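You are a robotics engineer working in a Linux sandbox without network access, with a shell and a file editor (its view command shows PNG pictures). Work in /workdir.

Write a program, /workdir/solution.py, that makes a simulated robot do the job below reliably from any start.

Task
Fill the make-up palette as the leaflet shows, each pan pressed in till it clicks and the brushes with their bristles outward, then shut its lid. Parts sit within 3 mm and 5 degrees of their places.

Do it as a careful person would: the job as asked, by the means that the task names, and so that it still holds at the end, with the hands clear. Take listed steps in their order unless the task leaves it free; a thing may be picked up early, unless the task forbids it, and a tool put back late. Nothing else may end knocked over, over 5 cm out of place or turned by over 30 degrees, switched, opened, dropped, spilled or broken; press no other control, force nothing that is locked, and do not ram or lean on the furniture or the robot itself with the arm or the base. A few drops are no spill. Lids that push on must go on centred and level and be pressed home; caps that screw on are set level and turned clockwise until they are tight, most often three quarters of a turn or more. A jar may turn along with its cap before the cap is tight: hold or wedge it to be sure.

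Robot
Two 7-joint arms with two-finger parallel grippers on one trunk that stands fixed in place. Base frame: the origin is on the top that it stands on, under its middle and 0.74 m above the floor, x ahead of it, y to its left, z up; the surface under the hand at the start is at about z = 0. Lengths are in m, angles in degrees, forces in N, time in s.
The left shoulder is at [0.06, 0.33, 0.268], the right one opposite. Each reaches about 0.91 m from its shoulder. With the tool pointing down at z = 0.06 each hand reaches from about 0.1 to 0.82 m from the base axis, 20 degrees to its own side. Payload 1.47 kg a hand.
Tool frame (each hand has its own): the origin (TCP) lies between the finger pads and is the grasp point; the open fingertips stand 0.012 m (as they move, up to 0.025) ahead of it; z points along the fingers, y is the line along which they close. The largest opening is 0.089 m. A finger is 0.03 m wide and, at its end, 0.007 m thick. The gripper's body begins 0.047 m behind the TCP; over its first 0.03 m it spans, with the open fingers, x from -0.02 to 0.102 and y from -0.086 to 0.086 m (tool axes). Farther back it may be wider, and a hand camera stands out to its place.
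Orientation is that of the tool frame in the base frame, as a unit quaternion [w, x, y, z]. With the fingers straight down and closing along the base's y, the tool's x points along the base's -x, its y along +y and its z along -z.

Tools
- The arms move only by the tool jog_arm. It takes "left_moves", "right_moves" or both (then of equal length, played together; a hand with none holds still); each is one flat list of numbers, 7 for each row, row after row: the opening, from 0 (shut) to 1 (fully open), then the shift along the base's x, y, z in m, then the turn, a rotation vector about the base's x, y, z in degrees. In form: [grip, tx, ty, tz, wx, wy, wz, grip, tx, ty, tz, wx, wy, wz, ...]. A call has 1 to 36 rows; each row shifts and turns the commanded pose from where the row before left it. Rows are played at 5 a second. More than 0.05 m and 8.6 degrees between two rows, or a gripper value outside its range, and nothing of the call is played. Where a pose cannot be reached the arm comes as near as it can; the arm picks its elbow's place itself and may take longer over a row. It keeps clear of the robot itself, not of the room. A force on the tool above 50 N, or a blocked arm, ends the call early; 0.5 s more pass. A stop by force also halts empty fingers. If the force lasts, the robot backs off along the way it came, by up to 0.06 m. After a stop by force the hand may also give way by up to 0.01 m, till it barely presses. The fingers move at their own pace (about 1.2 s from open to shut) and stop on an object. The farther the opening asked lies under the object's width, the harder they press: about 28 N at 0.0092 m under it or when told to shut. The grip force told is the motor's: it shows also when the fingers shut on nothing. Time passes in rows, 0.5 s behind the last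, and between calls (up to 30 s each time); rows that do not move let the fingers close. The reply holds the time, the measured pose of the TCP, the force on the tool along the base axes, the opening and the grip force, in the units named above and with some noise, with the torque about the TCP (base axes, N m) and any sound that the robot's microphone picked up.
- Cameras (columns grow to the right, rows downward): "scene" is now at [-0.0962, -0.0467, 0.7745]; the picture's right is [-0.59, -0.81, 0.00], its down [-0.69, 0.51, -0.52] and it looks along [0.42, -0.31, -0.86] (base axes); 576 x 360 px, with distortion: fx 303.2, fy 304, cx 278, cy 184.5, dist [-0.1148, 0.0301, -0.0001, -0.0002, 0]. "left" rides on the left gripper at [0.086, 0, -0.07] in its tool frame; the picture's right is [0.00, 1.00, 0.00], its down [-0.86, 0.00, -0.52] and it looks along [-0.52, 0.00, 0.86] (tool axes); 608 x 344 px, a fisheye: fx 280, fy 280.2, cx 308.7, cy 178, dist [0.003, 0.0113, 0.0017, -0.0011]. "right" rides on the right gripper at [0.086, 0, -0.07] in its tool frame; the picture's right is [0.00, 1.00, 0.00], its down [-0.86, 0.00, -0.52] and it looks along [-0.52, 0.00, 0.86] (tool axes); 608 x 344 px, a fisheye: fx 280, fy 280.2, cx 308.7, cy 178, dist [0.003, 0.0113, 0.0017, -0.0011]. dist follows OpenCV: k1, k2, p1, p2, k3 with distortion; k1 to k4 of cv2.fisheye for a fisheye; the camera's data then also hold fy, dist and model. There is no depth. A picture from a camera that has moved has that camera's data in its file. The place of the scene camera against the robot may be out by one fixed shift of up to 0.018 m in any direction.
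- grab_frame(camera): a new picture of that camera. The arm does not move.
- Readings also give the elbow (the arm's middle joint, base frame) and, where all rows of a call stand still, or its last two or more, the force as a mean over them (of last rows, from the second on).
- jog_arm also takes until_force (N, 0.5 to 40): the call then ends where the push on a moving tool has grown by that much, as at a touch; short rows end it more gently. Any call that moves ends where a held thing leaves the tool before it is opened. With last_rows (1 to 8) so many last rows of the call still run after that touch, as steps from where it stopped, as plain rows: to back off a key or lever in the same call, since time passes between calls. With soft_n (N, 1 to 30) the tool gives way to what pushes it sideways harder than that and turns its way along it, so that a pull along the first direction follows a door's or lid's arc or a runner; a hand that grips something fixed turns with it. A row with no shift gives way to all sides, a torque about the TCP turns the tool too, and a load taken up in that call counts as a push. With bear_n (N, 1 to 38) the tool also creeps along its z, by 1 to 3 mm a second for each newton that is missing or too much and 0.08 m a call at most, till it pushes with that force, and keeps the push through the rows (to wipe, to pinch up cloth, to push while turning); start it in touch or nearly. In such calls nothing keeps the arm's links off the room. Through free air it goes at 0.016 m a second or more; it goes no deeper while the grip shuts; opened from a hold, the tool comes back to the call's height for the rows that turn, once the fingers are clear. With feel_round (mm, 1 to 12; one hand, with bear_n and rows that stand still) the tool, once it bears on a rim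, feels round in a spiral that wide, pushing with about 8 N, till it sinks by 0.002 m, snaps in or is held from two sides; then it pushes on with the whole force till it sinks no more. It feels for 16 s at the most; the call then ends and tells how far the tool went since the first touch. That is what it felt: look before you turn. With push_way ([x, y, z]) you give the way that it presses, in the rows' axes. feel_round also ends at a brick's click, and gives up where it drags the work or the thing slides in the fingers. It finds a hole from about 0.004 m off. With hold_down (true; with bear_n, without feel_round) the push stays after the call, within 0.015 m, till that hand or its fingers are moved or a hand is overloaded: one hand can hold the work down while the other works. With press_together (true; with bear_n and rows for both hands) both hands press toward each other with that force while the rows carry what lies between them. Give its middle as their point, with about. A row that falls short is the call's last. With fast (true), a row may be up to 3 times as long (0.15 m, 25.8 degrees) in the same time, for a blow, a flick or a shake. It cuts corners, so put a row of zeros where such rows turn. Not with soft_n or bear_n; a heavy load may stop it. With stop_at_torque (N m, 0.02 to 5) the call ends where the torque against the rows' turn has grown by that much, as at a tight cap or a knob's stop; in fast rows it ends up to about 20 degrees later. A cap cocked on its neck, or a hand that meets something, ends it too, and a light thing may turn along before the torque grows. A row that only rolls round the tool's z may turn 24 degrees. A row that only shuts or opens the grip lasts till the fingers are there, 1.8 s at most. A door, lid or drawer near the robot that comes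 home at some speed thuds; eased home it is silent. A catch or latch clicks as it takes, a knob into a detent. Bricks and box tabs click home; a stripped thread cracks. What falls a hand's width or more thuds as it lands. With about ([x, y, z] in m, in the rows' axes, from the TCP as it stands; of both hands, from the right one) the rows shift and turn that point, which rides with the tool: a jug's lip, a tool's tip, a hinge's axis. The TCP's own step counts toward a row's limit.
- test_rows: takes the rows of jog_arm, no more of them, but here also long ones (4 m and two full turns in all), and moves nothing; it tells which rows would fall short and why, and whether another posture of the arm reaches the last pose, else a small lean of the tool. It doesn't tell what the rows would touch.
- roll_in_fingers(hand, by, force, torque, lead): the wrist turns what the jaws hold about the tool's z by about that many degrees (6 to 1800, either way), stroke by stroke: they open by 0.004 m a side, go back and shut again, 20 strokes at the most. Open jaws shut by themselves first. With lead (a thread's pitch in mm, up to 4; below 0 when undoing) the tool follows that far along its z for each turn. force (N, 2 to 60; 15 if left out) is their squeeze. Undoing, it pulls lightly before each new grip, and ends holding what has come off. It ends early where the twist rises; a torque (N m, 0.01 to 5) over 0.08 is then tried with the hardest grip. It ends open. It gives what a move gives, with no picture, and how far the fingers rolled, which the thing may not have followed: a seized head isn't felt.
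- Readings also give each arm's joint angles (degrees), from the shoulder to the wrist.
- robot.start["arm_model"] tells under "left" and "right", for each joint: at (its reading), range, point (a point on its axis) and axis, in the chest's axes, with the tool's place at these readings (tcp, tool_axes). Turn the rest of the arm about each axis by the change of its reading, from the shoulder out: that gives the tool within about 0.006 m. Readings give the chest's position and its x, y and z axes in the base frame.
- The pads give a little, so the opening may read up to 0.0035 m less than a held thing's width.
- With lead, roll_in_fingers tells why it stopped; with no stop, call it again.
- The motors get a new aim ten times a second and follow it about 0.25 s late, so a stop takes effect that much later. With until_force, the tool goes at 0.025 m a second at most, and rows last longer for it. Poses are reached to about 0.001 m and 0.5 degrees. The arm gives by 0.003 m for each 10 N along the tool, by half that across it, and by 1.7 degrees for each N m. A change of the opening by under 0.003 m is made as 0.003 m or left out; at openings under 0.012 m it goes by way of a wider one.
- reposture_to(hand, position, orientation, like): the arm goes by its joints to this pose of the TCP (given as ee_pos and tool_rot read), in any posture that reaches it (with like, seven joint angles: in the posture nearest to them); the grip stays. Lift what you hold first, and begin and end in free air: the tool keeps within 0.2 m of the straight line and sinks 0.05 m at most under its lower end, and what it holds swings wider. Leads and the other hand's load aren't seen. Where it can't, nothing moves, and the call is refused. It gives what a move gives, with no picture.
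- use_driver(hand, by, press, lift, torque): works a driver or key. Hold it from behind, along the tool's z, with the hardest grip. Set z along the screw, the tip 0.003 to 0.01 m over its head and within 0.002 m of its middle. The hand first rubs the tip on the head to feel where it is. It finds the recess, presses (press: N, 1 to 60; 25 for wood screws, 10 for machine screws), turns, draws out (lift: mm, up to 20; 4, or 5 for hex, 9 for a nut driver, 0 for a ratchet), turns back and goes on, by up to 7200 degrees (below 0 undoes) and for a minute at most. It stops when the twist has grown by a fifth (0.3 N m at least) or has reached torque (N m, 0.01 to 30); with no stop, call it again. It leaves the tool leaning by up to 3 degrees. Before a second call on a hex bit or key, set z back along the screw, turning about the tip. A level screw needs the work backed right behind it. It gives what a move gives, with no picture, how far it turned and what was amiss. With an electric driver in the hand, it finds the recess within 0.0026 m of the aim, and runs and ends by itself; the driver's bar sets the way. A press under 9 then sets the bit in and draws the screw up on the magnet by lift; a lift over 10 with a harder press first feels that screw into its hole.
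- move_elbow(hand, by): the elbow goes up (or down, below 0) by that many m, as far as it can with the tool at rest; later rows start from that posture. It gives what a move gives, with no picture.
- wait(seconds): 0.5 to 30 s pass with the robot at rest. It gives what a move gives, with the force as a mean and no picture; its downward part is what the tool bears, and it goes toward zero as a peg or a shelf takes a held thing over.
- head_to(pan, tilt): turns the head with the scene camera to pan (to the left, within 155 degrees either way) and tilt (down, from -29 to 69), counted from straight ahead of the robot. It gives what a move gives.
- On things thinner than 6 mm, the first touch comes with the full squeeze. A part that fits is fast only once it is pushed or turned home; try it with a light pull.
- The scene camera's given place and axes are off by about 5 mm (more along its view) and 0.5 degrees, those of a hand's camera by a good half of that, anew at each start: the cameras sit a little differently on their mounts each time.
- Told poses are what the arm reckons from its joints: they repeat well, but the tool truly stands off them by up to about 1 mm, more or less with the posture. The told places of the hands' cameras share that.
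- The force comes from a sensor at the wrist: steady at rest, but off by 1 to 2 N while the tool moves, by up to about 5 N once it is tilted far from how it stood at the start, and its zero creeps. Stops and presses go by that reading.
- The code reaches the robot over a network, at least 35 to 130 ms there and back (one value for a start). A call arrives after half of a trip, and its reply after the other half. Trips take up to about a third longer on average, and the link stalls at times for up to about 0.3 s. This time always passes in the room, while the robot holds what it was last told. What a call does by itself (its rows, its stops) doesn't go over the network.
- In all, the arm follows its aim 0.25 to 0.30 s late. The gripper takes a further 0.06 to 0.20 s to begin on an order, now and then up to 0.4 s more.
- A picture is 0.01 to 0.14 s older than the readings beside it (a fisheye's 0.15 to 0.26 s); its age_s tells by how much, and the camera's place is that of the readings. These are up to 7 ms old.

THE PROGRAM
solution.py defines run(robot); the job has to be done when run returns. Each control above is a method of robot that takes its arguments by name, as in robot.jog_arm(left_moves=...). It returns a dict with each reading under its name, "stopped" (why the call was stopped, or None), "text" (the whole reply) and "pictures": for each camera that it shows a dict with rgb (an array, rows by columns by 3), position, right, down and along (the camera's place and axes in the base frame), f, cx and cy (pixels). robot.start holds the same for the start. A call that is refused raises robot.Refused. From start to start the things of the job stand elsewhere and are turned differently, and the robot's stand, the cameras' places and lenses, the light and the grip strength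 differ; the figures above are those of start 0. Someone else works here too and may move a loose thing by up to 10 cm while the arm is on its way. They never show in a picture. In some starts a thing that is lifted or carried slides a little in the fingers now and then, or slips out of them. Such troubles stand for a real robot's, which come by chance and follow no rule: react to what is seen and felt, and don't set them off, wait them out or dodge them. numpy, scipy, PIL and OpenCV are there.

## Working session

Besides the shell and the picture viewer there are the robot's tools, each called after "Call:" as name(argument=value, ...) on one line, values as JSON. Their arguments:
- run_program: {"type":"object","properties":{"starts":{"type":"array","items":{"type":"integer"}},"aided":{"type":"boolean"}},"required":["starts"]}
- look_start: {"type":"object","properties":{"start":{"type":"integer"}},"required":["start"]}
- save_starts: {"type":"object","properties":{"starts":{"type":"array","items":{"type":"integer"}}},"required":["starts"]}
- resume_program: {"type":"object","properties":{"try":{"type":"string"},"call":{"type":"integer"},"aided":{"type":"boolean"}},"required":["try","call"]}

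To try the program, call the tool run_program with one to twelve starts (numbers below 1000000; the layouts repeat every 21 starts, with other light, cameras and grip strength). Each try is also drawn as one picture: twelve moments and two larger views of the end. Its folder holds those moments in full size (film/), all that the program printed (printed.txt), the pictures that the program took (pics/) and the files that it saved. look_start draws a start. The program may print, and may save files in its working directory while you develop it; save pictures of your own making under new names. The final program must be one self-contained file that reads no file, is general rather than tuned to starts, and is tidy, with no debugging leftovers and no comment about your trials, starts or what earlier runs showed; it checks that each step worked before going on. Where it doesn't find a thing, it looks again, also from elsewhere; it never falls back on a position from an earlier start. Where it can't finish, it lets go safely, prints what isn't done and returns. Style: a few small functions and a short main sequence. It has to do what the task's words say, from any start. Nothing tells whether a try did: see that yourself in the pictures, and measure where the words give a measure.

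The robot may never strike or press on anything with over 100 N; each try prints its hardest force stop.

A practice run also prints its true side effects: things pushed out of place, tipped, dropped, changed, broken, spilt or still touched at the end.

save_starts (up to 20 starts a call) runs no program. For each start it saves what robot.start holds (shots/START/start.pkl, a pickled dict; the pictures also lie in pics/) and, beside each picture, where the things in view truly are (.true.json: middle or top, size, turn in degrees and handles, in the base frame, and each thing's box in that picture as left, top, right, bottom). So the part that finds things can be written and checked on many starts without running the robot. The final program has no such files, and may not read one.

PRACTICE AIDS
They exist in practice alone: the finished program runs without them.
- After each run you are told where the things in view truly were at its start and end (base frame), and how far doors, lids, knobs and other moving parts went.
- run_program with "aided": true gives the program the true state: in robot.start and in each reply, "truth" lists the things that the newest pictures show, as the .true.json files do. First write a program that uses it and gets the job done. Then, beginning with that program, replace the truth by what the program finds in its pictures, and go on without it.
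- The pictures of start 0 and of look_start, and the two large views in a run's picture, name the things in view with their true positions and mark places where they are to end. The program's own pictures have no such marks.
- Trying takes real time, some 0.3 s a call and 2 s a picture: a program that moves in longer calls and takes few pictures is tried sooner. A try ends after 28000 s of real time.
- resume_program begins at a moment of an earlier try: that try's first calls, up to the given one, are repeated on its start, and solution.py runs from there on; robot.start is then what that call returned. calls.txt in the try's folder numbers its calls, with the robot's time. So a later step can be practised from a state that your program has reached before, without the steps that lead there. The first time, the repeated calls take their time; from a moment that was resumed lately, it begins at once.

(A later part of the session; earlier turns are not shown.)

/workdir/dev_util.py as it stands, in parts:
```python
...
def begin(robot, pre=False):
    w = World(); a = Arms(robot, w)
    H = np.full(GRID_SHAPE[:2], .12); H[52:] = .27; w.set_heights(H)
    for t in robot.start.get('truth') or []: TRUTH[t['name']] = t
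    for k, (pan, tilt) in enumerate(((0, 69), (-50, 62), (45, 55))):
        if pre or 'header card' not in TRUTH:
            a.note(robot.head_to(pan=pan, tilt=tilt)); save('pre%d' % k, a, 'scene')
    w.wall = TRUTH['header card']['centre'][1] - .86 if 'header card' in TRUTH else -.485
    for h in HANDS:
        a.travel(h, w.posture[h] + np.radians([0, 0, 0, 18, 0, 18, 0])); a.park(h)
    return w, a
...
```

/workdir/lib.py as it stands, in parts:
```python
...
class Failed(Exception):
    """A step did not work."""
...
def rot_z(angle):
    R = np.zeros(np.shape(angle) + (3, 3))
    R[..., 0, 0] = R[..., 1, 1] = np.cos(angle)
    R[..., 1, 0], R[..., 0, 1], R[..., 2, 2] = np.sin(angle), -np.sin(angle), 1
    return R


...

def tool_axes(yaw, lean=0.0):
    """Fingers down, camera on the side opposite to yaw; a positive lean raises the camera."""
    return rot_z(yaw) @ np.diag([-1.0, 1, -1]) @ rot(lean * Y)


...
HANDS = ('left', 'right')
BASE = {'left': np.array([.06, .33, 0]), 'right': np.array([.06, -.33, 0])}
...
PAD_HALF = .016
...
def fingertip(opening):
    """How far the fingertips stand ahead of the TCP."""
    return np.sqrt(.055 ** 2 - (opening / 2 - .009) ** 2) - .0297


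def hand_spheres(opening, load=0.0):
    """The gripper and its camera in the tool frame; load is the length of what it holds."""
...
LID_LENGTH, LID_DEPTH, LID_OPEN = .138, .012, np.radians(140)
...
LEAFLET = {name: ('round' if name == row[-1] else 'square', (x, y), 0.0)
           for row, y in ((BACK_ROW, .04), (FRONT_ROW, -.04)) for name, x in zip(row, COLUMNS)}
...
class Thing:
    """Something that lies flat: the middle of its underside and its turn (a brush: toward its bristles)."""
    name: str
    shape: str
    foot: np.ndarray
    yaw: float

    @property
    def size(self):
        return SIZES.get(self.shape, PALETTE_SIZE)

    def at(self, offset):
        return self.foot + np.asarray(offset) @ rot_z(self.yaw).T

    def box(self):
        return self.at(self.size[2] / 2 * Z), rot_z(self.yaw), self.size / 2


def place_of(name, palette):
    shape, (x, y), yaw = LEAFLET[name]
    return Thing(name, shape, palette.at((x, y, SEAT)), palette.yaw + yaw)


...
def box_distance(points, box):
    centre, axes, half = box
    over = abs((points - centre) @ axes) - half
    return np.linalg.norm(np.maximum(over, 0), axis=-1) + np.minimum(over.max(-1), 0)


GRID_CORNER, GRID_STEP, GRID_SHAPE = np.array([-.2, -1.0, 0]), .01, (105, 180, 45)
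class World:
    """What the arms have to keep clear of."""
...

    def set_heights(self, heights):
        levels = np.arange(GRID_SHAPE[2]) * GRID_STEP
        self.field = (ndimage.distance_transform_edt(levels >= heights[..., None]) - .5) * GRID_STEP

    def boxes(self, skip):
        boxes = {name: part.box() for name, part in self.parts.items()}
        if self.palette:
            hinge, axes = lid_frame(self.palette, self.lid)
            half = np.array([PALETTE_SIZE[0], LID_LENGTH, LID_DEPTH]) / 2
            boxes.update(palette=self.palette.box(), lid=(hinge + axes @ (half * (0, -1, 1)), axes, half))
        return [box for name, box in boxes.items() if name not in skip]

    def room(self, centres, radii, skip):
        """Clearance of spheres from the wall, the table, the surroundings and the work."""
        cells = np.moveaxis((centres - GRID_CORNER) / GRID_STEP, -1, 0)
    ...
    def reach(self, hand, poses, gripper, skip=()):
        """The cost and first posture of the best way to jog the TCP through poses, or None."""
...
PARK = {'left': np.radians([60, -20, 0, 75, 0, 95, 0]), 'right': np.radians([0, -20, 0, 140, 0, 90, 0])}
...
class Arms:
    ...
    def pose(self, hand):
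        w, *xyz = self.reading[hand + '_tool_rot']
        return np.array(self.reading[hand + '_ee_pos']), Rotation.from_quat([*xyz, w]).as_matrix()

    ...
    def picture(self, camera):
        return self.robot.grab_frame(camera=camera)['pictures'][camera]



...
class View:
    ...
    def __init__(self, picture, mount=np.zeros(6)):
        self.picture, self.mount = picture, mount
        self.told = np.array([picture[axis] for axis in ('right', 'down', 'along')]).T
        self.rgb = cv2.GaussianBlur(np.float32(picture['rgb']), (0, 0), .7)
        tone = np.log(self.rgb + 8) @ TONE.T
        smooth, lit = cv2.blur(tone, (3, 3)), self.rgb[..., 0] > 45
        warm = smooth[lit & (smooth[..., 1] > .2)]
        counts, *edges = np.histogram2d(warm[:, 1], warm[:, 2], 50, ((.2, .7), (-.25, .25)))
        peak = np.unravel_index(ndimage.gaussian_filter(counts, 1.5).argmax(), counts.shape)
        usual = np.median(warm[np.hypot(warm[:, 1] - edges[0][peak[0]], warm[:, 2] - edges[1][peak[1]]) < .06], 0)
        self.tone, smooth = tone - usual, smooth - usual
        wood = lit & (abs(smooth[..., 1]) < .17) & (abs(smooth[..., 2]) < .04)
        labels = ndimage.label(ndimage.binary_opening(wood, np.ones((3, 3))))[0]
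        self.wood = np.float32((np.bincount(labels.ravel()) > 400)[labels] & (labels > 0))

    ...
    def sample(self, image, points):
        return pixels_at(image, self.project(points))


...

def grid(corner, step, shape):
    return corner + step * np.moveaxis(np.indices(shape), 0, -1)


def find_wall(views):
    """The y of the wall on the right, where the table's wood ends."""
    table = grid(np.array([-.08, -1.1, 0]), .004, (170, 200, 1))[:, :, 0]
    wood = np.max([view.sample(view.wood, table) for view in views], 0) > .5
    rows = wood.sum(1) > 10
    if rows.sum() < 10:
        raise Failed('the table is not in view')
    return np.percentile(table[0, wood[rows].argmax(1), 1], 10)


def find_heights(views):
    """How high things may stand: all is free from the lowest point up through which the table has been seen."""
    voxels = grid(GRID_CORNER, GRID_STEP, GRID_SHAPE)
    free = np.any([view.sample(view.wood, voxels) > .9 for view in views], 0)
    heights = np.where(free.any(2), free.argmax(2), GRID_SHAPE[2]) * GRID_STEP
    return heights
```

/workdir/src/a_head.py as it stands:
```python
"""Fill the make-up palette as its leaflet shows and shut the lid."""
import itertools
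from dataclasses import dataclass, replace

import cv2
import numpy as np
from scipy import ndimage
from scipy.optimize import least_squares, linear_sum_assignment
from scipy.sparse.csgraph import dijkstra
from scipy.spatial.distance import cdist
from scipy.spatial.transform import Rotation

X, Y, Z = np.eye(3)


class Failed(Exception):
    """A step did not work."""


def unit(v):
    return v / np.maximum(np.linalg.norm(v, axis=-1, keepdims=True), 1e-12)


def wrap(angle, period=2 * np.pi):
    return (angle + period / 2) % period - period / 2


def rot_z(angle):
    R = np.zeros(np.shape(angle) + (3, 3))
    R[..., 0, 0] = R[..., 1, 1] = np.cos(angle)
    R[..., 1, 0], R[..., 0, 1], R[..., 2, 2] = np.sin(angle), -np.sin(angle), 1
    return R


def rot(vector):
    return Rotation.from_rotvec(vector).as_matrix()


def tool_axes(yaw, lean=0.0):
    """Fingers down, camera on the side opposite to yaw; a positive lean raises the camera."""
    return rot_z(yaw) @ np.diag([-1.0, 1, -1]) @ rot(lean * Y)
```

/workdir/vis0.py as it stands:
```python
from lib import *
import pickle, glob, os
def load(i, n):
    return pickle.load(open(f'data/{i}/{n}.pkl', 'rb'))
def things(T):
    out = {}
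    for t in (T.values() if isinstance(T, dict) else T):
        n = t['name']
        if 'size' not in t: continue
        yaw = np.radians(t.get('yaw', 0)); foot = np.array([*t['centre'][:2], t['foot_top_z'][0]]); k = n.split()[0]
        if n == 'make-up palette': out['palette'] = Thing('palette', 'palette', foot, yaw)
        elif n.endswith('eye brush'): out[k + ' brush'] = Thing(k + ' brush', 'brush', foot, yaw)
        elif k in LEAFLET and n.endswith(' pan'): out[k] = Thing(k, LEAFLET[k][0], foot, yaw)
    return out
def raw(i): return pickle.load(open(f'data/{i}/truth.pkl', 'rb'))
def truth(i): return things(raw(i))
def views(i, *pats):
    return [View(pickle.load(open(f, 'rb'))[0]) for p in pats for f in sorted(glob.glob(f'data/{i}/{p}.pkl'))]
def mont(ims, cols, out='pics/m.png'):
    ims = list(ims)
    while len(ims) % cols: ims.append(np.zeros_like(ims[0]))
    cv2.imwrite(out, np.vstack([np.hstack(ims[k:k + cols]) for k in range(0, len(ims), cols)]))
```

View /workdir/pics/m.png

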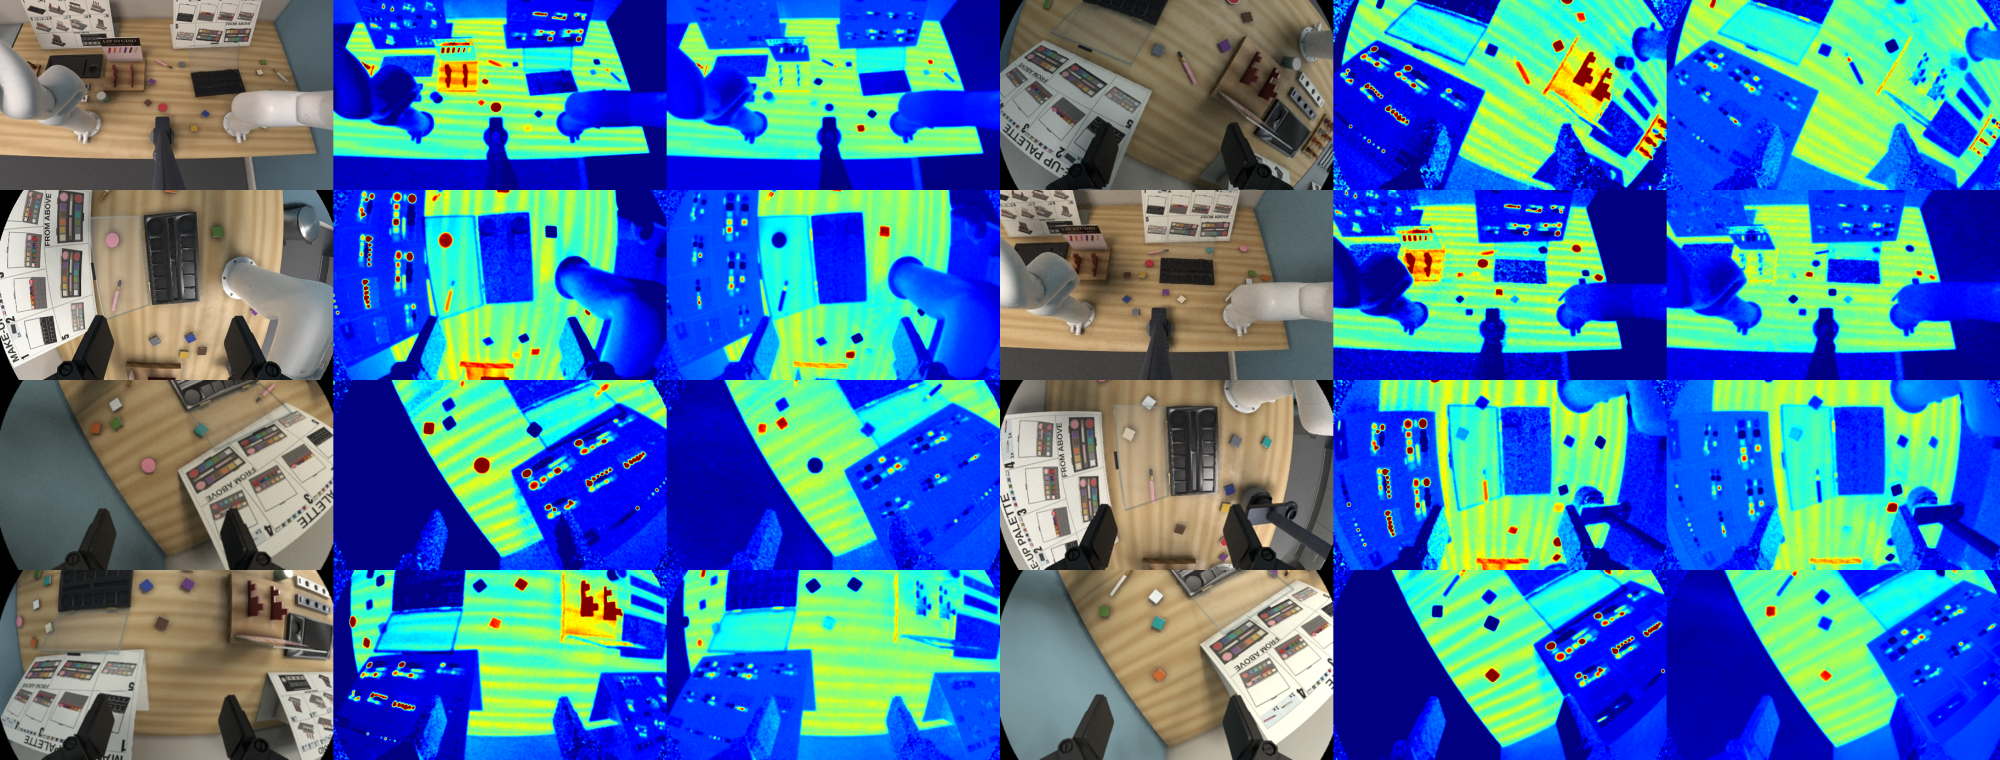

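```bash
cd /workdir && sed -i 's/self.tone, smooth = tone - usual, smooth - usual/self.tone, smooth, self.usual = tone - usual, smooth - usual, usual/' src/e_view.py && cat src/[a-z]_*.py > lib.py && cat > t3.py <<'EOF'
from vis0 import *
for i in range(20):
    s=''
    for p in ('pre?','scene?','*left*','*right*'):
        U=np.array([v.usual for v in views(i,p)])
        s+=' | %.2f-%.2f %+.2f%+.2f'%(U[:,1].min(),U[:,1].max(),U[:,2].min(),U[:,2].max())
    print(i,s)
EOF
python3 t3.py
```

```text
0  | 0.36-0.37 +0.04+0.04 | 0.36-0.37 +0.03+0.04 | 0.25-0.29 -0.03-0.03 | 0.24-0.28 -0.04-0.02
1  | 0.32-0.33 +0.02+0.02 | 0.31-0.33 +0.02+0.02 | 0.28-0.34 +0.01+0.02 | 0.27-0.31 -0.00+0.01
2  | 0.34-0.36 -0.01-0.01 | 0.34-0.35 -0.01-0.01 | 0.27-0.36 -0.02-0.01 | 0.32-0.40 +0.02+0.02
3  | 0.30-0.32 +0.01+0.01 | 0.30-0.32 +0.00+0.00 | 0.26-0.33 -0.01-0.01 | 0.27-0.33 -0.00+0.00
4  | 0.30-0.32 +0.03+0.03 | 0.30-0.31 +0.02+0.02 | 0.25-0.32 +0.01+0.02 | 0.29-0.35 +0.02+0.03
5  | 0.35-0.36 +0.02+0.02 | 0.35-0.36 +0.01+0.02 | 0.33-0.36 +0.01+0.03 | 0.30-0.32 +0.01+0.02
6  | 0.30-0.32 +0.00+0.01 | 0.31-0.32 +0.00+0.01 | 0.23-0.28 -0.02-0.02 | 0.24-0.28 +0.01+0.02
7  | 0.37-0.38 -0.02-0.02 | 0.36-0.37 -0.02-0.02 | 0.28-0.37 -0.00+0.01 | 0.30-0.36 -0.01-0.00
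8  | 0.36-0.38 +0.01+0.02 | 0.36-0.38 +0.01+0.02 | 0.27-0.34 -0.01-0.00 | 0.25-0.34 +0.00+0.01
9  | 0.36-0.38 +0.03+0.03 | 0.37-0.38 +0.03+0.03 | 0.33-0.37 +0.01+0.02 | 0.28-0.41 +0.04+0.05
10  | 0.33-0.35 -0.02-0.01 | 0.33-0.35 -0.02-0.01 | 0.31-0.37 -0.00+0.01 | 0.29-0.36 -0.01+0.01
11  | 0.37-0.39 +0.03+0.03 | 0.37-0.39 +0.03+0.03 | 0.35-0.41 +0.04+0.05 | 0.34-0.36 +0.02+0.02
12  | 0.38-0.40 +0.06+0.06 | 0.38-0.40 +0.06+0.06 | 0.25-0.33 +0.01+0.02 | 0.24-0.30 -0.01+0.00
13  | 0.35-0.37 +0.03+0.04 | 0.35-0.37 +0.03+0.03 | 0.29-0.36 +0.02+0.03 | 0.31-0.36 +0.02+0.03
14  | 0.39-0.39 +0.01+0.02 | 0.39-0.39 +0.01+0.02 | 0.31-0.34 -0.03-0.02 | 0.32-0.39 -0.02-0.00
15  | 0.39-0.40 +0.02+0.03 | 0.39-0.40 +0.02+0.03 | 0.35-0.40 +0.03+0.04 | 0.37-0.43 +0.05+0.05
16  | 0.39-0.40 +0.00+0.01 | 0.39-0.40 +0.00+0.01 | 0.40-0.43 +0.02+0.02 | 0.42-0.45 +0.01+0.02
17  | 0.33-0.34 -0.03-0.03 | 0.33-0.34 -0.03-0.03 | 0.38-0.41 +0.00+0.01 | 0.22-0.26 -0.05-0.04
18  | 0.35-0.36 +0.04+0.04 | 0.35-0.36 +0.03+0.04 | 0.23-0.30 +0.02+0.03 | 0.26-0.33 +0.05+0.06
19  | 0.28-0.29 -0.01-0.00 | 0.28-0.29 -0.01-0.01 | 0.24-0.30 -0.02-0.02 | 0.24-0.26 -0.03-0.01
```

```bash
cd /workdir && python3 - <<'EOF'
s=open('src/e_view.py').read()
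s=s.replace("smooth[..., 1] > .2)]","smooth[..., 1] > .14)]").replace("((.2, .7), (-.25, .25)))","((.1, .6), (-.25, .25)), weights=warm[:, 1] ** 2)")
open('src/e_view.py','w').write(s)
EOF
cat src/[a-z]_*.py > lib.py; cat > t3.py <<'EOF'
from vis0 import *
import time
ims=[]
for i in range(20):
    T=raw(i); hy=T['header card']['centre'][1]-.86 if 'header card' in T else np.nan
    t=time.time()
    w=[find_wall(views(i,p)) for p in ('pre0','pre[01]','scene?','right?')]
    H=find_heights(views(i,'scene?','left?','right?','cal*'))
    if i>11: print(i,np.round(hy,3),np.round((np.array(w)-(w[-1] if hy!=hy else hy))*1000),round(w[-1],3),round(time.time()-t,1))
    im=cv2.applyColorMap(np.uint8(np.clip(H/.45*255,0,255)),cv2.COLORMAP_TURBO); im[H==0]=255
    im=cv2.resize(im[::-1,::-1],None,fx=2.5,fy=2.5,interpolation=cv2.INTER_NEAREST); cv2.putText(im,str(i),(4,20),0,.7,(255,255,255),2); ims.append(im)
mont(ims,4)
EOF
python3 t3.py
```

```text
12 nan [ 48.  48. -28.   0.] -0.584 0.9
13 -0.585 [ 1.  1. -3.  5.] -0.58 0.9
14 -0.535 [ 3.  3.  3. -1.] -0.536 0.9
15 -0.485 [5. 5. 1. 5.] -0.48 0.9
16 -0.785 [-3. -3. -3.  1.] -0.784 0.9
17 -0.785 [17. 13. 17.  1.] -0.784 0.8
18 -0.585 [-7. -7. -7. -3.] -0.588 0.9
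19 nan [8. 4. 4. 0.] -0.588 0.9
```

View /workdir/pics/m.png

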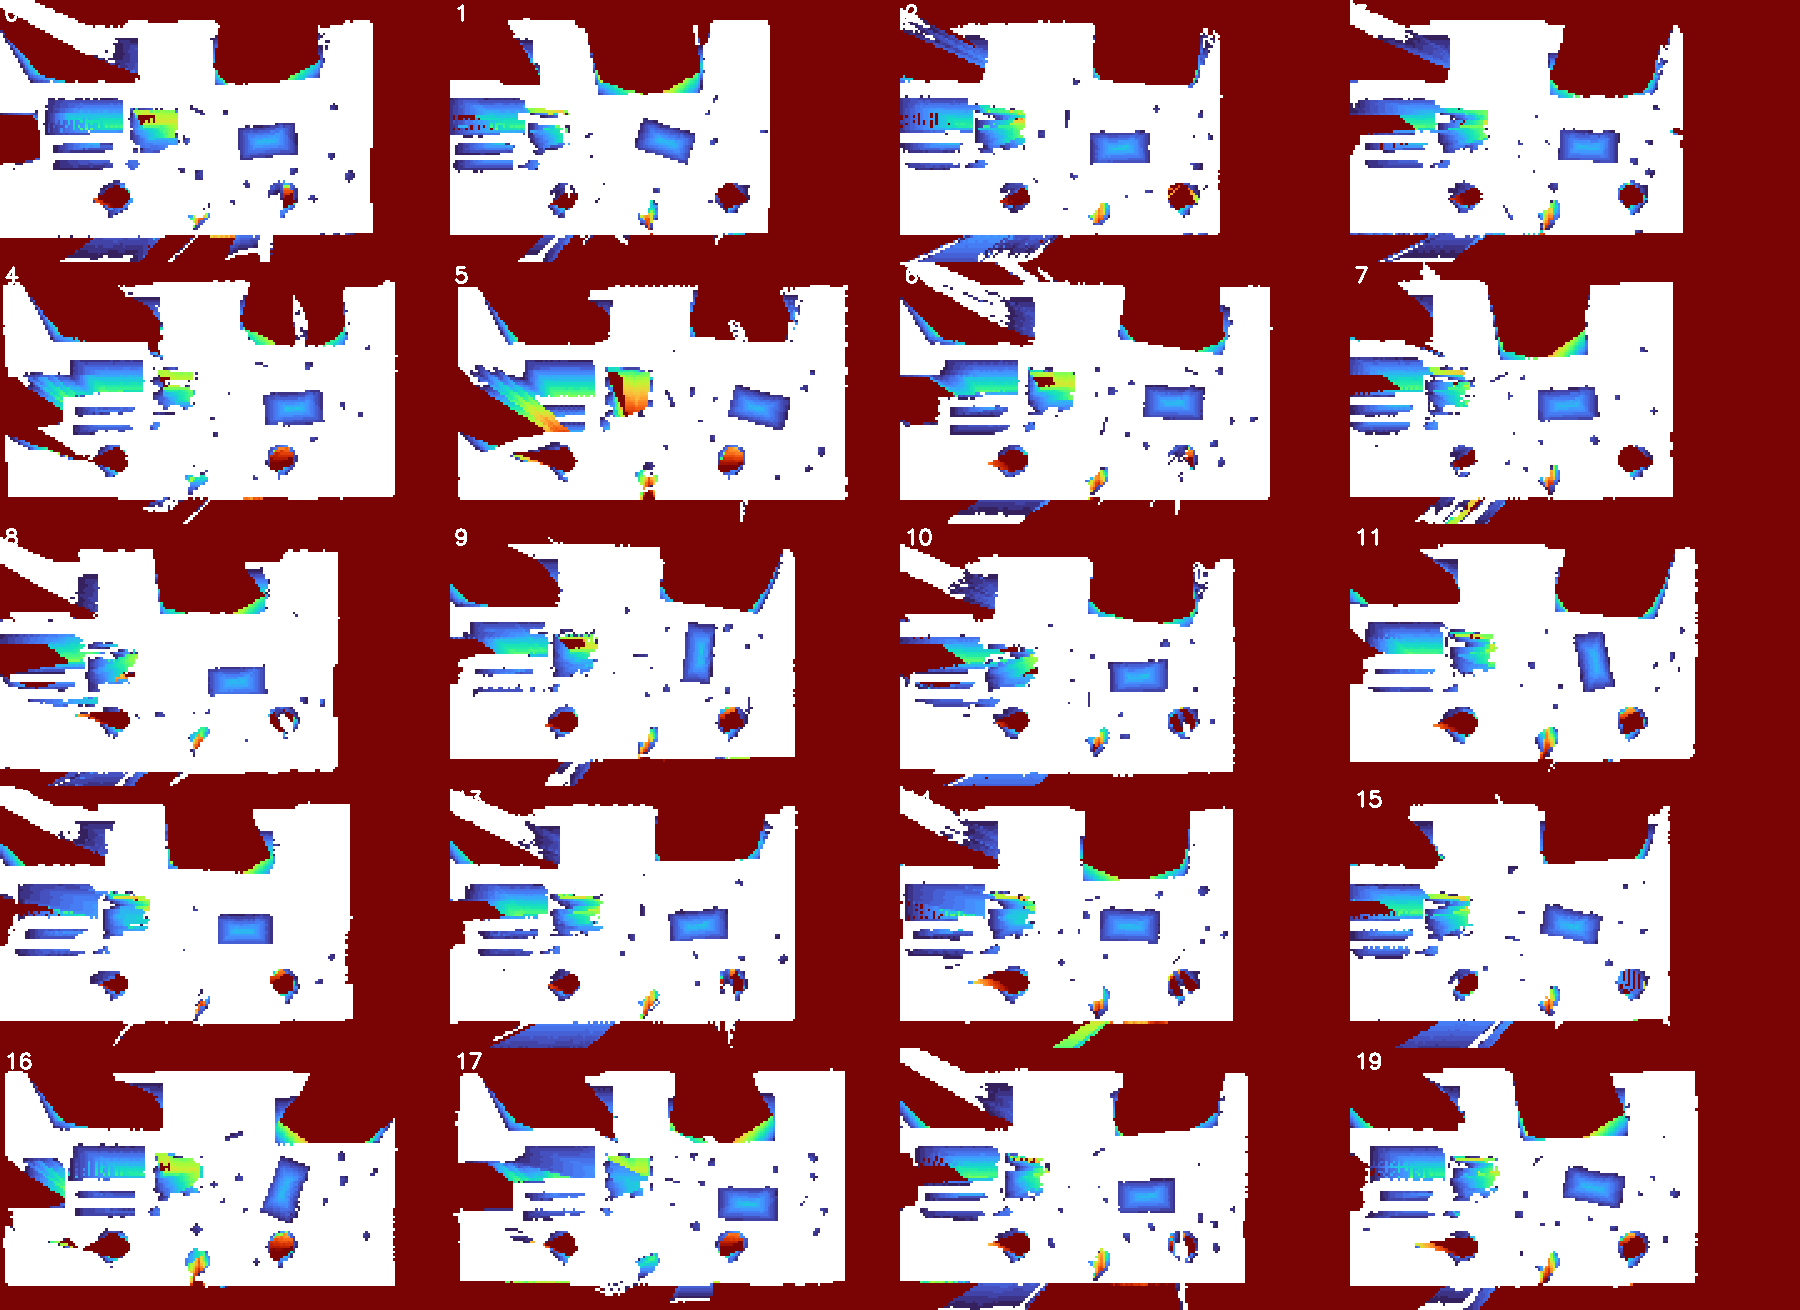

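```bash
cd /workdir && python3 - <<'EOF'
s=open('src/e_view.py').read()
a=s.index("        wood = lit &"); b=s.index("    @property")
s=s[:a]+'''        self.wood = np.uint8(lit & (abs(smooth[..., 1]) < .17) & (abs(smooth[..., 2]) < .035))

'''+s[b:]
s=s.replace("cv2.blur(tone, (3, 3))","cv2.GaussianBlur(tone, (0, 0), 1.3)")
a=s.index("def find_wall")
s=s[:a]+'''def find_wall(views):
    """The y of the wall on the right, where the table's wood ends."""
    table = grid(np.array([-.08, -1.1, 0]), .004, (170, 200, 1))[:, :, 0]
    wood = ndimage.binary_opening(np.any([view.sample(view.wood, table) for view in views], 0), np.ones((5, 5)))
    rows = wood.any(1)
    if not rows.any():
        raise Failed('the table is not in view')
    return np.percentile(table[0, wood[rows].argmax(1), 1], 10)


def find_heights(views):
    """How high things may stand: all is free from the lowest point up through which the table has been seen."""
    voxels, free = grid(GRID_CORNER, GRID_STEP, GRID_SHAPE), np.zeros(GRID_SHAPE, bool)
    for view in views:
        inside = view.sample(cv2.distanceTransform(view.wood, cv2.DIST_L2, 3), voxels)
        free |= inside > np.maximum(.007 * view.picture['f'] / np.linalg.norm(voxels - view.position, axis=-1), 4)
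    heights = np.where(free.any(2), free.argmax(2), GRID_SHAPE[2]) * GRID_STEP
    return heights
'''
open('src/e_view.py','w').write(s)
EOF
cat src/[a-z]_*.py > lib.py; python3 t3.py
```

```text
12 nan [ 32. -20. -28.   0.] -0.584 1.2
13 -0.585 [1. 1. 1. 5.] -0.58 1.2
14 -0.535 [7. 3. 7. 3.] -0.532 1.3
15 -0.485 [5. 5. 5. 9.] -0.476 1.2
16 -0.785 [-3.  1. -3.  1.] -0.784 1.3
17 -0.785 [17. 17. 17.  1.] -0.784 1.1
18 -0.585 [-3. -7. -7. -3.] -0.588 1.3
19 nan [8. 4. 4. 0.] -0.588 1.1
```

View /workdir/pics/m.png

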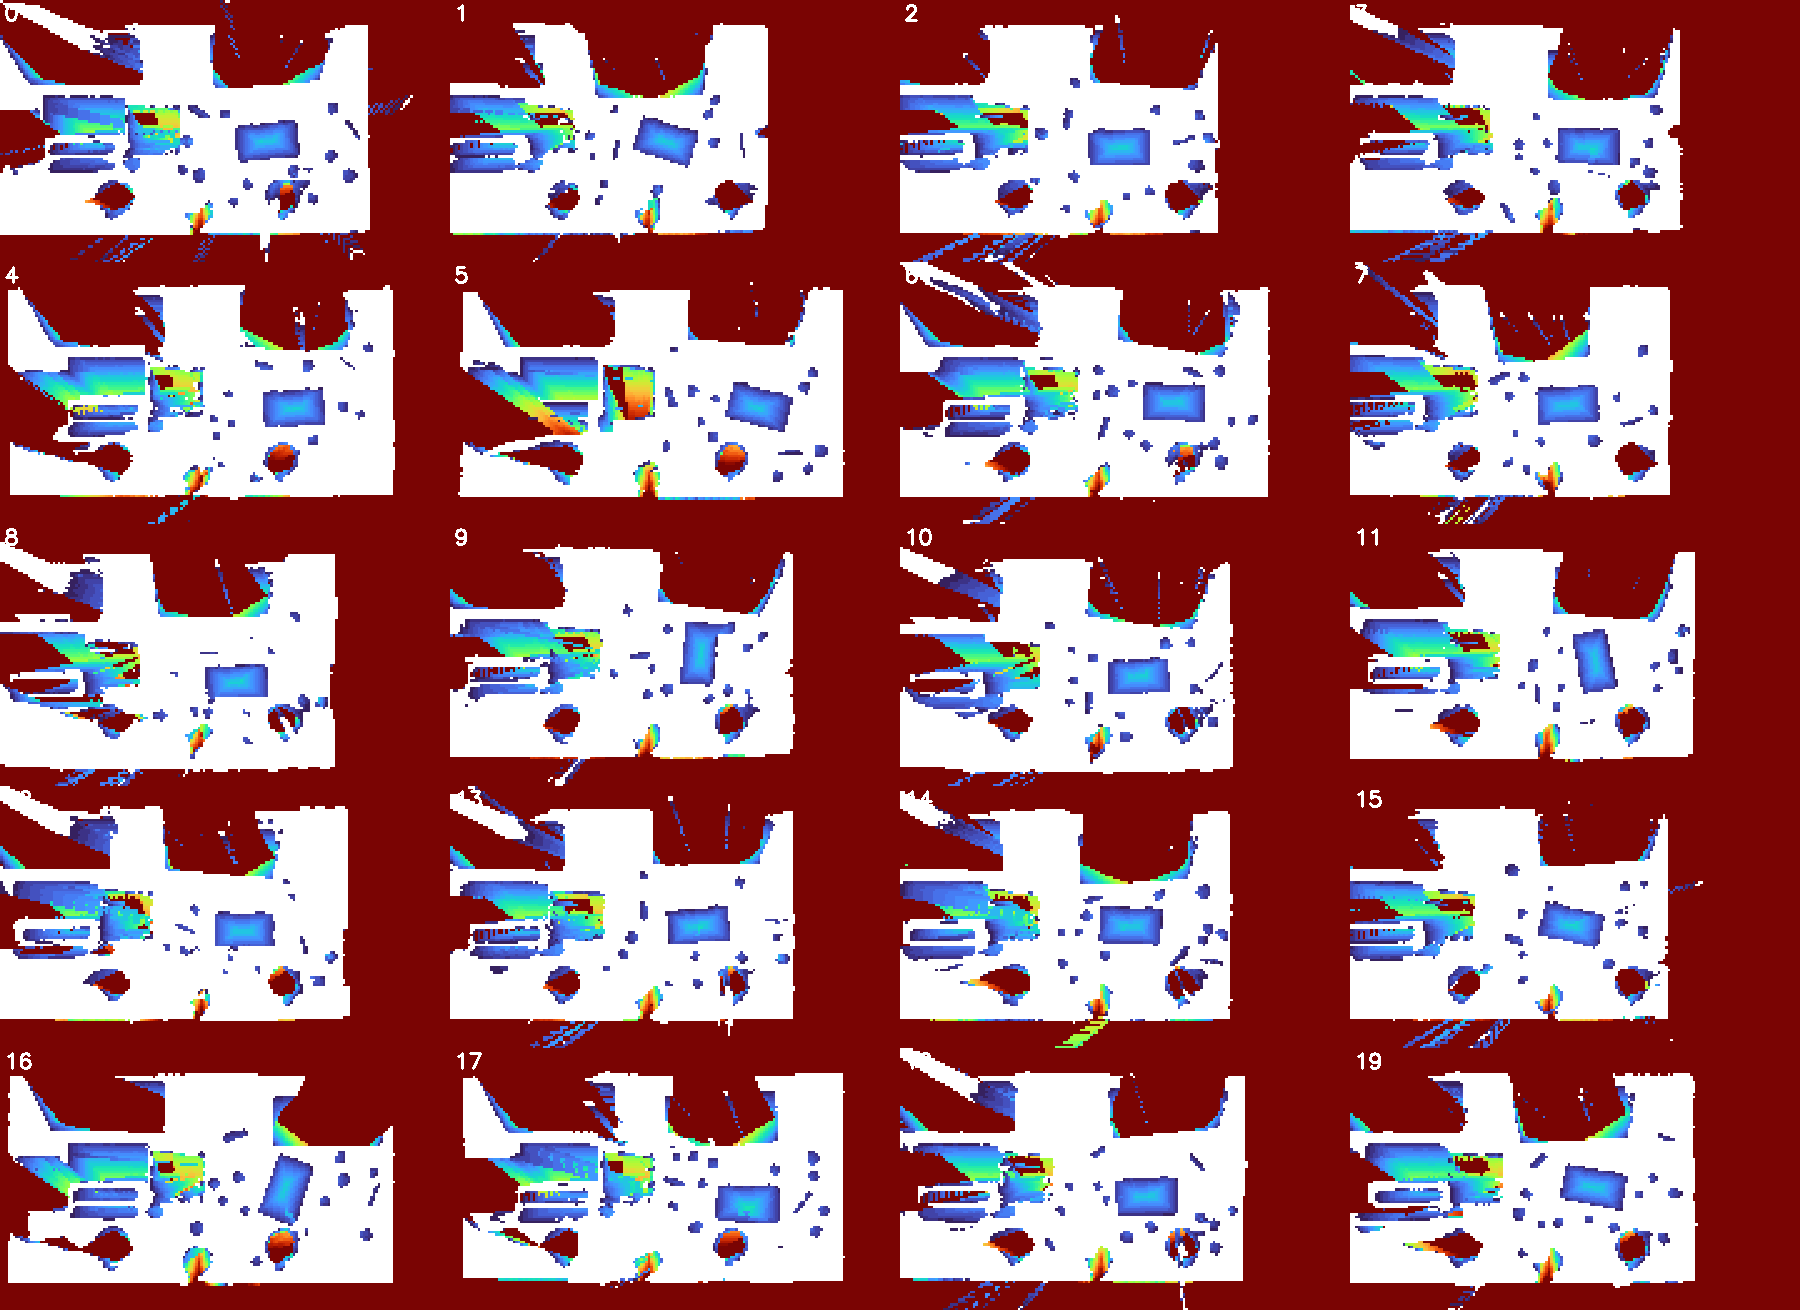

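```bash
cd /workdir && python3 - <<'EOF'
s=open('src/e_view.py').read()
s=s.replace('''    heights = np.where(free.any(2), free.argmax(2), GRID_SHAPE[2]) * GRID_STEP
    return heights
''','''    return ndimage.grey_closing(np.where(free.any(2), free.argmax(2), GRID_SHAPE[2]) * GRID_STEP, 2)
''')
open('src/e_view.py','w').write(s)
s=open('src/c_world.py').read()
a=s.index("    def set_heights"); b=s.index("    def boxes")
s=s[:a]+'''    def set_heights(self, heights):
        """Take a height map for the surroundings, without the things and the robot, which are known better."""
        cells = grid(GRID_CORNER, GRID_STEP, GRID_SHAPE)
        floor = cells[:, :, 0]
        known = (floor[..., 0] < -.06) | (floor[..., 1] < self.wall + .025)
        for foot in (*BASE.values(), np.zeros(3)):
            known |= np.linalg.norm(floor - foot, axis=-1) < .115
        for box in self.boxes(['lid']):
            distance = box_distance(floor, box)
            known |= (distance < .005) | (distance < .03) & (heights < .07)
        self.field = (ndimage.distance_transform_edt(cells[..., 2] >= (heights * ~known)[..., None]) - .5) * GRID_STEP
        self.heights = heights * ~known

'''+s[b:]
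open('src/c_world.py','w').write(s)
s=open('src/e_view.py').read()
g='''def grid(corner, step, shape):
    return corner + step * np.moveaxis(np.indices(shape), 0, -1)


'''
s=s.replace(g,''); open('src/e_view.py','w').write(s)
s=open('src/a_head.py').read(); s=s.replace("def tool_axes",g+"def tool_axes"); open('src/a_head.py','w').write(s)
EOF
cat > src/g_plan.py <<'EOF'


# ---------------------------------------------------------------- choosing how to take hold

LEANS = np.radians([0, 15, -15, 30, 45, 55])
GRIP_HEIGHT = .0055
PLAY = .008
TURNS = {'square': np.radians([0, 90, 180, 270]), 'round': np.radians(np.arange(0, 360, 30)),
         'brush': np.radians([0, 180])}


def grip_pose(part, turn, lean):
    """The TCP's pose where the pads hold the top of the part, their patch of contact over its middle."""
    R, depth, slope = tool_axes(part.yaw + turn, lean), part.size[2] - GRIP_HEIGHT, np.tan(abs(lean)) + 1e-6
    side = -1 if lean < 0 else 1
    corner = part.foot + GRIP_HEIGHT * Z + rot_z(part.yaw + turn) @ X * side * min(depth * (1 / slope - slope) / 3, PAD_HALF)
    return corner - R @ (-side * PAD_HALF, 0, fingertip(part.size[1])), R


def approach(pose):
    """From where the camera has a look, along the fingers and then straight down to the pose."""
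    p, R = pose
    return [(p + .015 * Z - back * R[:, 2], R) for back in (.06, .04, .02, 0)] + [pose]


@dataclass
class Grip:
    hand: str
    turn: float
    lean: float
    cost: float
    posture: np.ndarray


def grips(world, part, hand, lean, turns, skip=()):
    """The ways in which a hand gets at a part, the best first."""
    found = []
    for turn in turns:
        way = world.reach(hand, approach(grip_pose(part, turn, lean)), hand_spheres(part.size[1] + PLAY), (part.name, *skip))
        if way:
            found.append(Grip(hand, turn, lean, way[0] + 1.5 * abs(lean), way[1]))
    return sorted(found, key=lambda grip: grip.cost)
EOF
cat src/[a-z]_*.py > lib.py
cat > feas.py <<'EOF'
from vis0 import *
import sys, time
def world_of(i):
    w = World(); T = truth(i); w.palette = T.pop('palette'); w.parts = T
    f = f'data/{i}/H.pkl'
    if not os.path.exists(f): pickle.dump((find_wall(views(i,'right?')), find_heights(views(i,'scene?','left?','right?','cal*'))), open(f,'wb'))
    w.wall, H = pickle.load(open(f,'rb')); w.set_heights(H); w.posture = dict(PARK)
    return w
if __name__ == '__main__':
  for i in map(int, sys.argv[1:]):
    w = world_of(i); t = time.time(); out = []
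    for name in LEAFLET:
        part = w.parts[name]; goal = place_of(name, w.palette); best = None; anyp = anyq = None
        for lean in LEANS:
            for h in HANDS:
                P = grips(w, part, h, lean, TURNS[part.shape]); Q = grips(w, goal, h, lean, (0, np.pi), ['palette'])
                if P and (anyp is None or P[0].cost < anyp.cost): anyp = P[0]
                if Q and (anyq is None or Q[0].cost < anyq.cost): anyq = Q[0]
                for p in P:
                    for q in Q:
                        if part.shape == 'brush' and p.turn != q.turn: continue
                        if best is None or p.cost + q.cost < best[0]: best = (p.cost + q.cost, h, lean)
            if best and best[0] < 2.5: break
        f = lambda g: '%s%d:%.1f' % (g.hand[0], round(np.degrees(g.lean)), g.cost) if g else 'NONE'
        if not best or best[0] > 4 or best[2]: out.append('%s %s' % (name[:5], '%s%d:%.1f' % (best[1][0], round(np.degrees(best[2])), best[0]) if best else 'relay(%s,%s)' % (f(anyp), f(anyq))))
        w.parts[name] = goal
    print(i, '%.0fs' % (time.time() - t), ' | '.join(out), flush=True)
EOF
export OMP_NUM_THREADS=1; (python3 feas.py 0 1 2 3 4 5 6 7 8 9 > f1.txt & python3 feas.py 10 11 12 13 14 15 16 17 18 19 > f2.txt; wait); cat f1.txt f2.txt
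```

```text
0 24s coppe l-15:4.4 | plum relay(NONE,l0:0.7) | frost r-15:5.6 | moss r-15:3.1 | lagoo r30:3.9 | navy l-15:4.0 | white r-15:3.0
1 19s frost relay(NONE,r0:0.5) | slate r-15:2.4 | moss relay(NONE,l0:0.6) | lagoo r55:5.8 | poppy l45:4.8 | white r-15:4.0
2 20s champ r-15:4.2 | coppe l45:4.6 | cocoa r45:4.7 | petal l-15:3.1 | frost r-15:2.7 | moss l45:4.7 | lagoo r-15:2.7 | poppy l-15:2.6
3 18s petal relay(NONE,l0:0.6) | frost r-15:2.5 | moss r45:5.4 | lagoo l-15:2.7 | poppy l45:4.6 | white l-15:2.5
4 23s plum r45:5.1 | petal relay(NONE,r0:0.8) | frost r30:4.3 | slate l15:3.7 | moss r30:4.6 | navy r-15:2.9 | poppy r-15:4.0 | pink  relay(NONE,l0:1.3)
5 17s champ relay(NONE,r0:0.9) | plum r45:5.4 | frost r30:4.0 | slate r30:4.4 | moss r30:4.5 | navy r-15:3.2 | white r-15:2.3
6 21s plum l-15:2.8 | petal r-15:3.9 | frost r-15:2.3 | moss r30:4.3 | lagoo r0:4.7 | navy l-15:3.2 | poppy l15:3.0 | white relay(NONE,l15:1.1)
7 14s cocoa r-15:2.6 | moss l-15:2.5 | poppy r-15:2.5 | pink  relay(NONE,r0:0.6)
8 30s champ relay(NONE,r0:0.9) | gilt r30:4.4 | coppe relay(NONE,r0:0.9) | plum r45:5.4 | petal r-15:2.6 | frost relay(NONE,r0:0.7) | slate l-15:4.5 | moss relay(NONE,r-15:1.1) | lagoo r30:3.9 | navy r45:5.1 | poppy r30:4.1 | pink  relay(NONE,r0:1.0) | white r-15:3.4
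9 11s champ relay(NONE,NONE) | coppe l-15:2.7 | petal relay(NONE,l0:0.8) | frost relay(NONE,r0:0.9) | lagoo relay(NONE,r0:0.5) | white relay(NONE,l0:0.6)
10 21s champ r-15:2.5 | petal relay(NONE,l0:0.8) | frost r30:4.8 | moss r55:7.0 | navy l15:2.2 | poppy l15:3.0 | white r-15:5.8
11 18s champ l15:2.7 | gilt relay(NONE,l0:0.6) | cocoa relay(NONE,r0:0.6) | plum l-15:2.4 | frost r30:4.2 | slate r-15:2.4 | moss r-15:2.7 | lagoo r30:10.5 | navy relay(NONE,l0:0.6) | white r15:4.1
12 22s gilt r-15:2.7 | coppe r45:5.0 | petal r0:5.5 | frost r-15:2.5 | moss r-15:5.0 | lagoo r-15:2.3 | navy r-15:3.0 | poppy r30:3.9 | white r30:3.4
13 15s coppe r30:4.4 | petal r45:5.6 | slate l-15:2.5 | lagoo l-15:4.2 | white r-15:3.4
14 10s coppe r45:5.2 | frost r-15:2.6 | lagoo relay(NONE,l0:0.6) | pink  relay(NONE,l0:0.7) | white r45:7.2
15 15s gilt relay(NONE,r0:0.5) | cocoa r-15:2.1 | plum r45:4.7 | petal l-15:2.8 | moss l-15:2.4
16 22s cocoa relay(r45:2.7,r-15:1.2) | plum r-15:2.6 | petal r-15:5.3 | frost r-15:2.8 | moss relay(NONE,l0:0.8) | lagoo relay(NONE,l0:0.7) | navy r-15:6.1 | poppy l-15:2.6 | white r-15:3.7
17 24s champ r30:3.7 | cocoa l15:2.6 | plum r-15:3.6 | frost relay(NONE,l30:1.8) | slate l30:4.5 | moss r45:5.2 | lagoo r30:4.2 | navy r-15:5.1 | poppy r30:3.7 | white r-15:2.8
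18 20s coppe r30:4.1 | plum l-15:2.7 | frost r30:4.4 | moss r30:4.7 | lagoo r0:7.7 | navy l-15:3.0 | poppy l30:4.0 | white r15:3.4
19 20s champ r15:2.5 | coppe r55:6.2 | slate r-15:3.1 | moss r-15:2.2 | lagoo r55:5.3 | navy r-15:2.9 | poppy r30:3.6
```

```bash
cd /workdir && cat > feas2.py <<'EOF'
from feas import *
cases = {0:['plum'],1:['frost','moss'],3:['petal'],4:['petal','pink brush'],5:['champagne'],6:['white brush'],7:['pink brush'],8:['champagne','copper','frost','moss','pink brush'],9:['champagne','petal','frost','lagoon','white brush'],10:['petal'],11:['gilt','cocoa','navy'],14:['lagoon','pink brush'],15:['gilt'],16:['moss','lagoon'],17:['frost']}
def best(w, part, leans, turns):
    G = [g for lean in np.radians(leans) for h in HANDS for g in grips(w, part, h, lean, turns)]
    if not G: return '-'
    g = min(G, key=lambda g: g.cost); return '%s%d/%d:%.1f' % (g.hand[0], round(np.degrees(g.lean)), round(np.degrees(g.turn)), g.cost)
for i in map(int, sys.argv[1:]):
    for name in cases.get(i, []):
        w = world_of(i); part = w.parts[name]; s = ''
        L = [0, 15, -15, 30, -30, 45, 55, 65]
        uv = (part.foot - w.palette.foot) @ rot_z(w.palette.yaw)
        for lid in (140, 100, 80, 55):
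            w.lid = np.radians(lid); s += ' %d:' % lid + best(w, part, L, TURNS[part.shape])
        w.lid = LID_OPEN; s += ' any turn:' + best(w, part, L, np.radians(np.arange(0, 360, 15)))
        print(i, name, np.round(part.foot[:2], 2), 'uv', np.round(uv[:2], 2), 'wall %.3f' % (part.foot[1] - w.wall), s, flush=True)
EOF
export OMP_NUM_THREADS=1; (python3 feas2.py 0 1 2 3 4 5 6 7 8 > f1.txt & python3 feas2.py 9 10 11 12 13 14 15 16 17 18 19 > f2.txt; wait); cat f1.txt f2.txt
```

```text
0 plum [0.28 0.05] uv [-0.31  0.04] wall 0.732  140:- 100:- 80:- 55:- any turn:-
1 frost [ 0.04 -0.24] uv [ 0.24 -0.17] wall 0.240  140:- 100:- 80:- 55:- any turn:r-30/255:5.1
1 moss [ 0.39 -0.24] uv [0.13 0.16] wall 0.243  140:- 100:r-15/180:1.4 80:l0/90:0.7 55:l0/90:0.7 any turn:r45/330:2.9
3 petal [ 0.32 -0.5 ] uv [0.34 0.08] wall 0.032  140:- 100:- 80:- 55:- any turn:l55/285:3.2
4 petal [ 0.42 -0.43] uv [0.07 0.16] wall 0.348  140:- 100:- 80:r0/300:1.1 55:r0/300:1.1 any turn:-
4 pink brush [ 0.42 -0.27] uv [-0.09  0.17] wall 0.507  140:r65/180:3.2 100:r0/0:1.0 80:r0/0:1.0 55:r0/0:1.0 any turn:r65/180:3.2
5 champagne [ 0.26 -0.75] uv [0.3  0.07] wall 0.035  140:- 100:- 80:- 55:- any turn:r55/240:3.0
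6 white brush [ 0.4  -0.38] uv [0.08 0.12] wall 0.299  140:- 100:- 80:- 55:r0/0:1.1 any turn:-
7 pink brush [0.38 0.19] uv [-0.25  0.13] wall 0.672  140:- 100:- 80:- 55:- any turn:r0/285:1.0
8 champagne [ 0.38 -0.2 ] uv [0.06 0.17] wall 0.333  140:- 100:r0/90:1.2 80:r0/270:1.0 55:r0/270:1.0 any turn:-
8 copper [ 0.14 -0.41] uv [ 0.26 -0.08] wall 0.123  140:r-30/0:3.2 100:r-30/0:3.2 80:r-30/0:3.2 55:r-30/0:3.2 any turn:r55/210:2.8
8 frost [ 0.33 -0.28] uv [0.14 0.11] wall 0.251  140:- 100:r-30/0:1.4 80:r-15/0:1.0 55:r0/90:0.9 any turn:-
8 moss [ 0.13 -0.48] uv [ 0.33 -0.09] wall 0.049  140:- 100:- 80:- 55:- any turn:r65/45:3.5
8 pink brush [ 0.32 -0.05] uv [-0.09  0.12] wall 0.481  140:- 100:- 80:- 55:r0/0:0.6 any turn:-
9 champagne [ 0.26 -0.55] uv [0.04 0.35] wall 0.031  140:- 100:- 80:- 55:- any turn:-
9 petal [ 0.43 -0.32] uv [-0.11  0.11] wall 0.257  140:- 100:- 80:- 55:- any turn:-
9 frost [ 0.35 -0.39] uv [-0.04  0.19] wall 0.186  140:- 100:r0/180:0.6 80:r0/180:0.6 55:r0/180:0.6 any turn:-
9 lagoon [ 0.18 -0.32] uv [0.13 0.13] wall 0.262  140:- 100:- 80:r45/180:2.8 55:r-30/0:1.9 any turn:-
9 white brush [ 0.14 -0.4 ] uv [0.17 0.21] wall 0.180  140:- 100:r55/0:2.9 80:r55/0:2.9 55:r55/0:2.9 any turn:-
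10 petal [ 0.36 -0.27] uv [0.11 0.12] wall 0.270  140:- 100:- 80:- 55:l0/210:1.3 any turn:-
11 gilt [ 0.33 -0.05] uv [0.06 0.13] wall 0.539  140:- 100:r-30/90:1.6 80:r-15/0:0.9 55:r0/0:0.5 any turn:-
11 cocoa [ 0.19 -0.05] uv [-0.07  0.15] wall 0.534  140:- 100:r-15/90:1.3 80:r0/90:0.6 55:r0/90:0.6 any turn:-
11 navy [ 0.12 -0.03] uv [-0.14  0.19] wall 0.558  140:- 100:r0/90:1.4 80:l0/270:1.4 55:l-15/270:1.4 any turn:r45/240:2.6
14 lagoon [ 0.41 -0.24] uv [0.11 0.13] wall 0.292  140:- 100:- 80:- 55:l-15/180:1.7 any turn:-
14 pink brush [0.4 0. ] uv [-0.13  0.11] wall 0.537  140:- 100:- 80:r-30/0:1.9 55:r-15/0:1.6 any turn:-
15 gilt [ 0.43 -0.01] uv [-0.11  0.12] wall 0.467  140:- 100:- 80:r45/270:2.2 55:r0/90:0.5 any turn:-
16 moss [ 0.24 -0.5 ] uv [-0.01  0.16] wall 0.285  140:- 100:r-15/180:1.0 80:r-15/180:1.0 55:r-15/180:1.0 any turn:r65/300:3.5
16 lagoon [ 0.41 -0.56] uv [-0.2   0.16] wall 0.224  140:- 100:r-30/90:2.4 80:r-30/90:2.4 55:r-30/90:2.4 any turn:r-30/150:2.3
17 frost [ 0.36 -0.5 ] uv [0.11 0.14] wall 0.279  140:- 100:- 80:r0/90:0.9 55:r0/90:0.9 any turn:-
```

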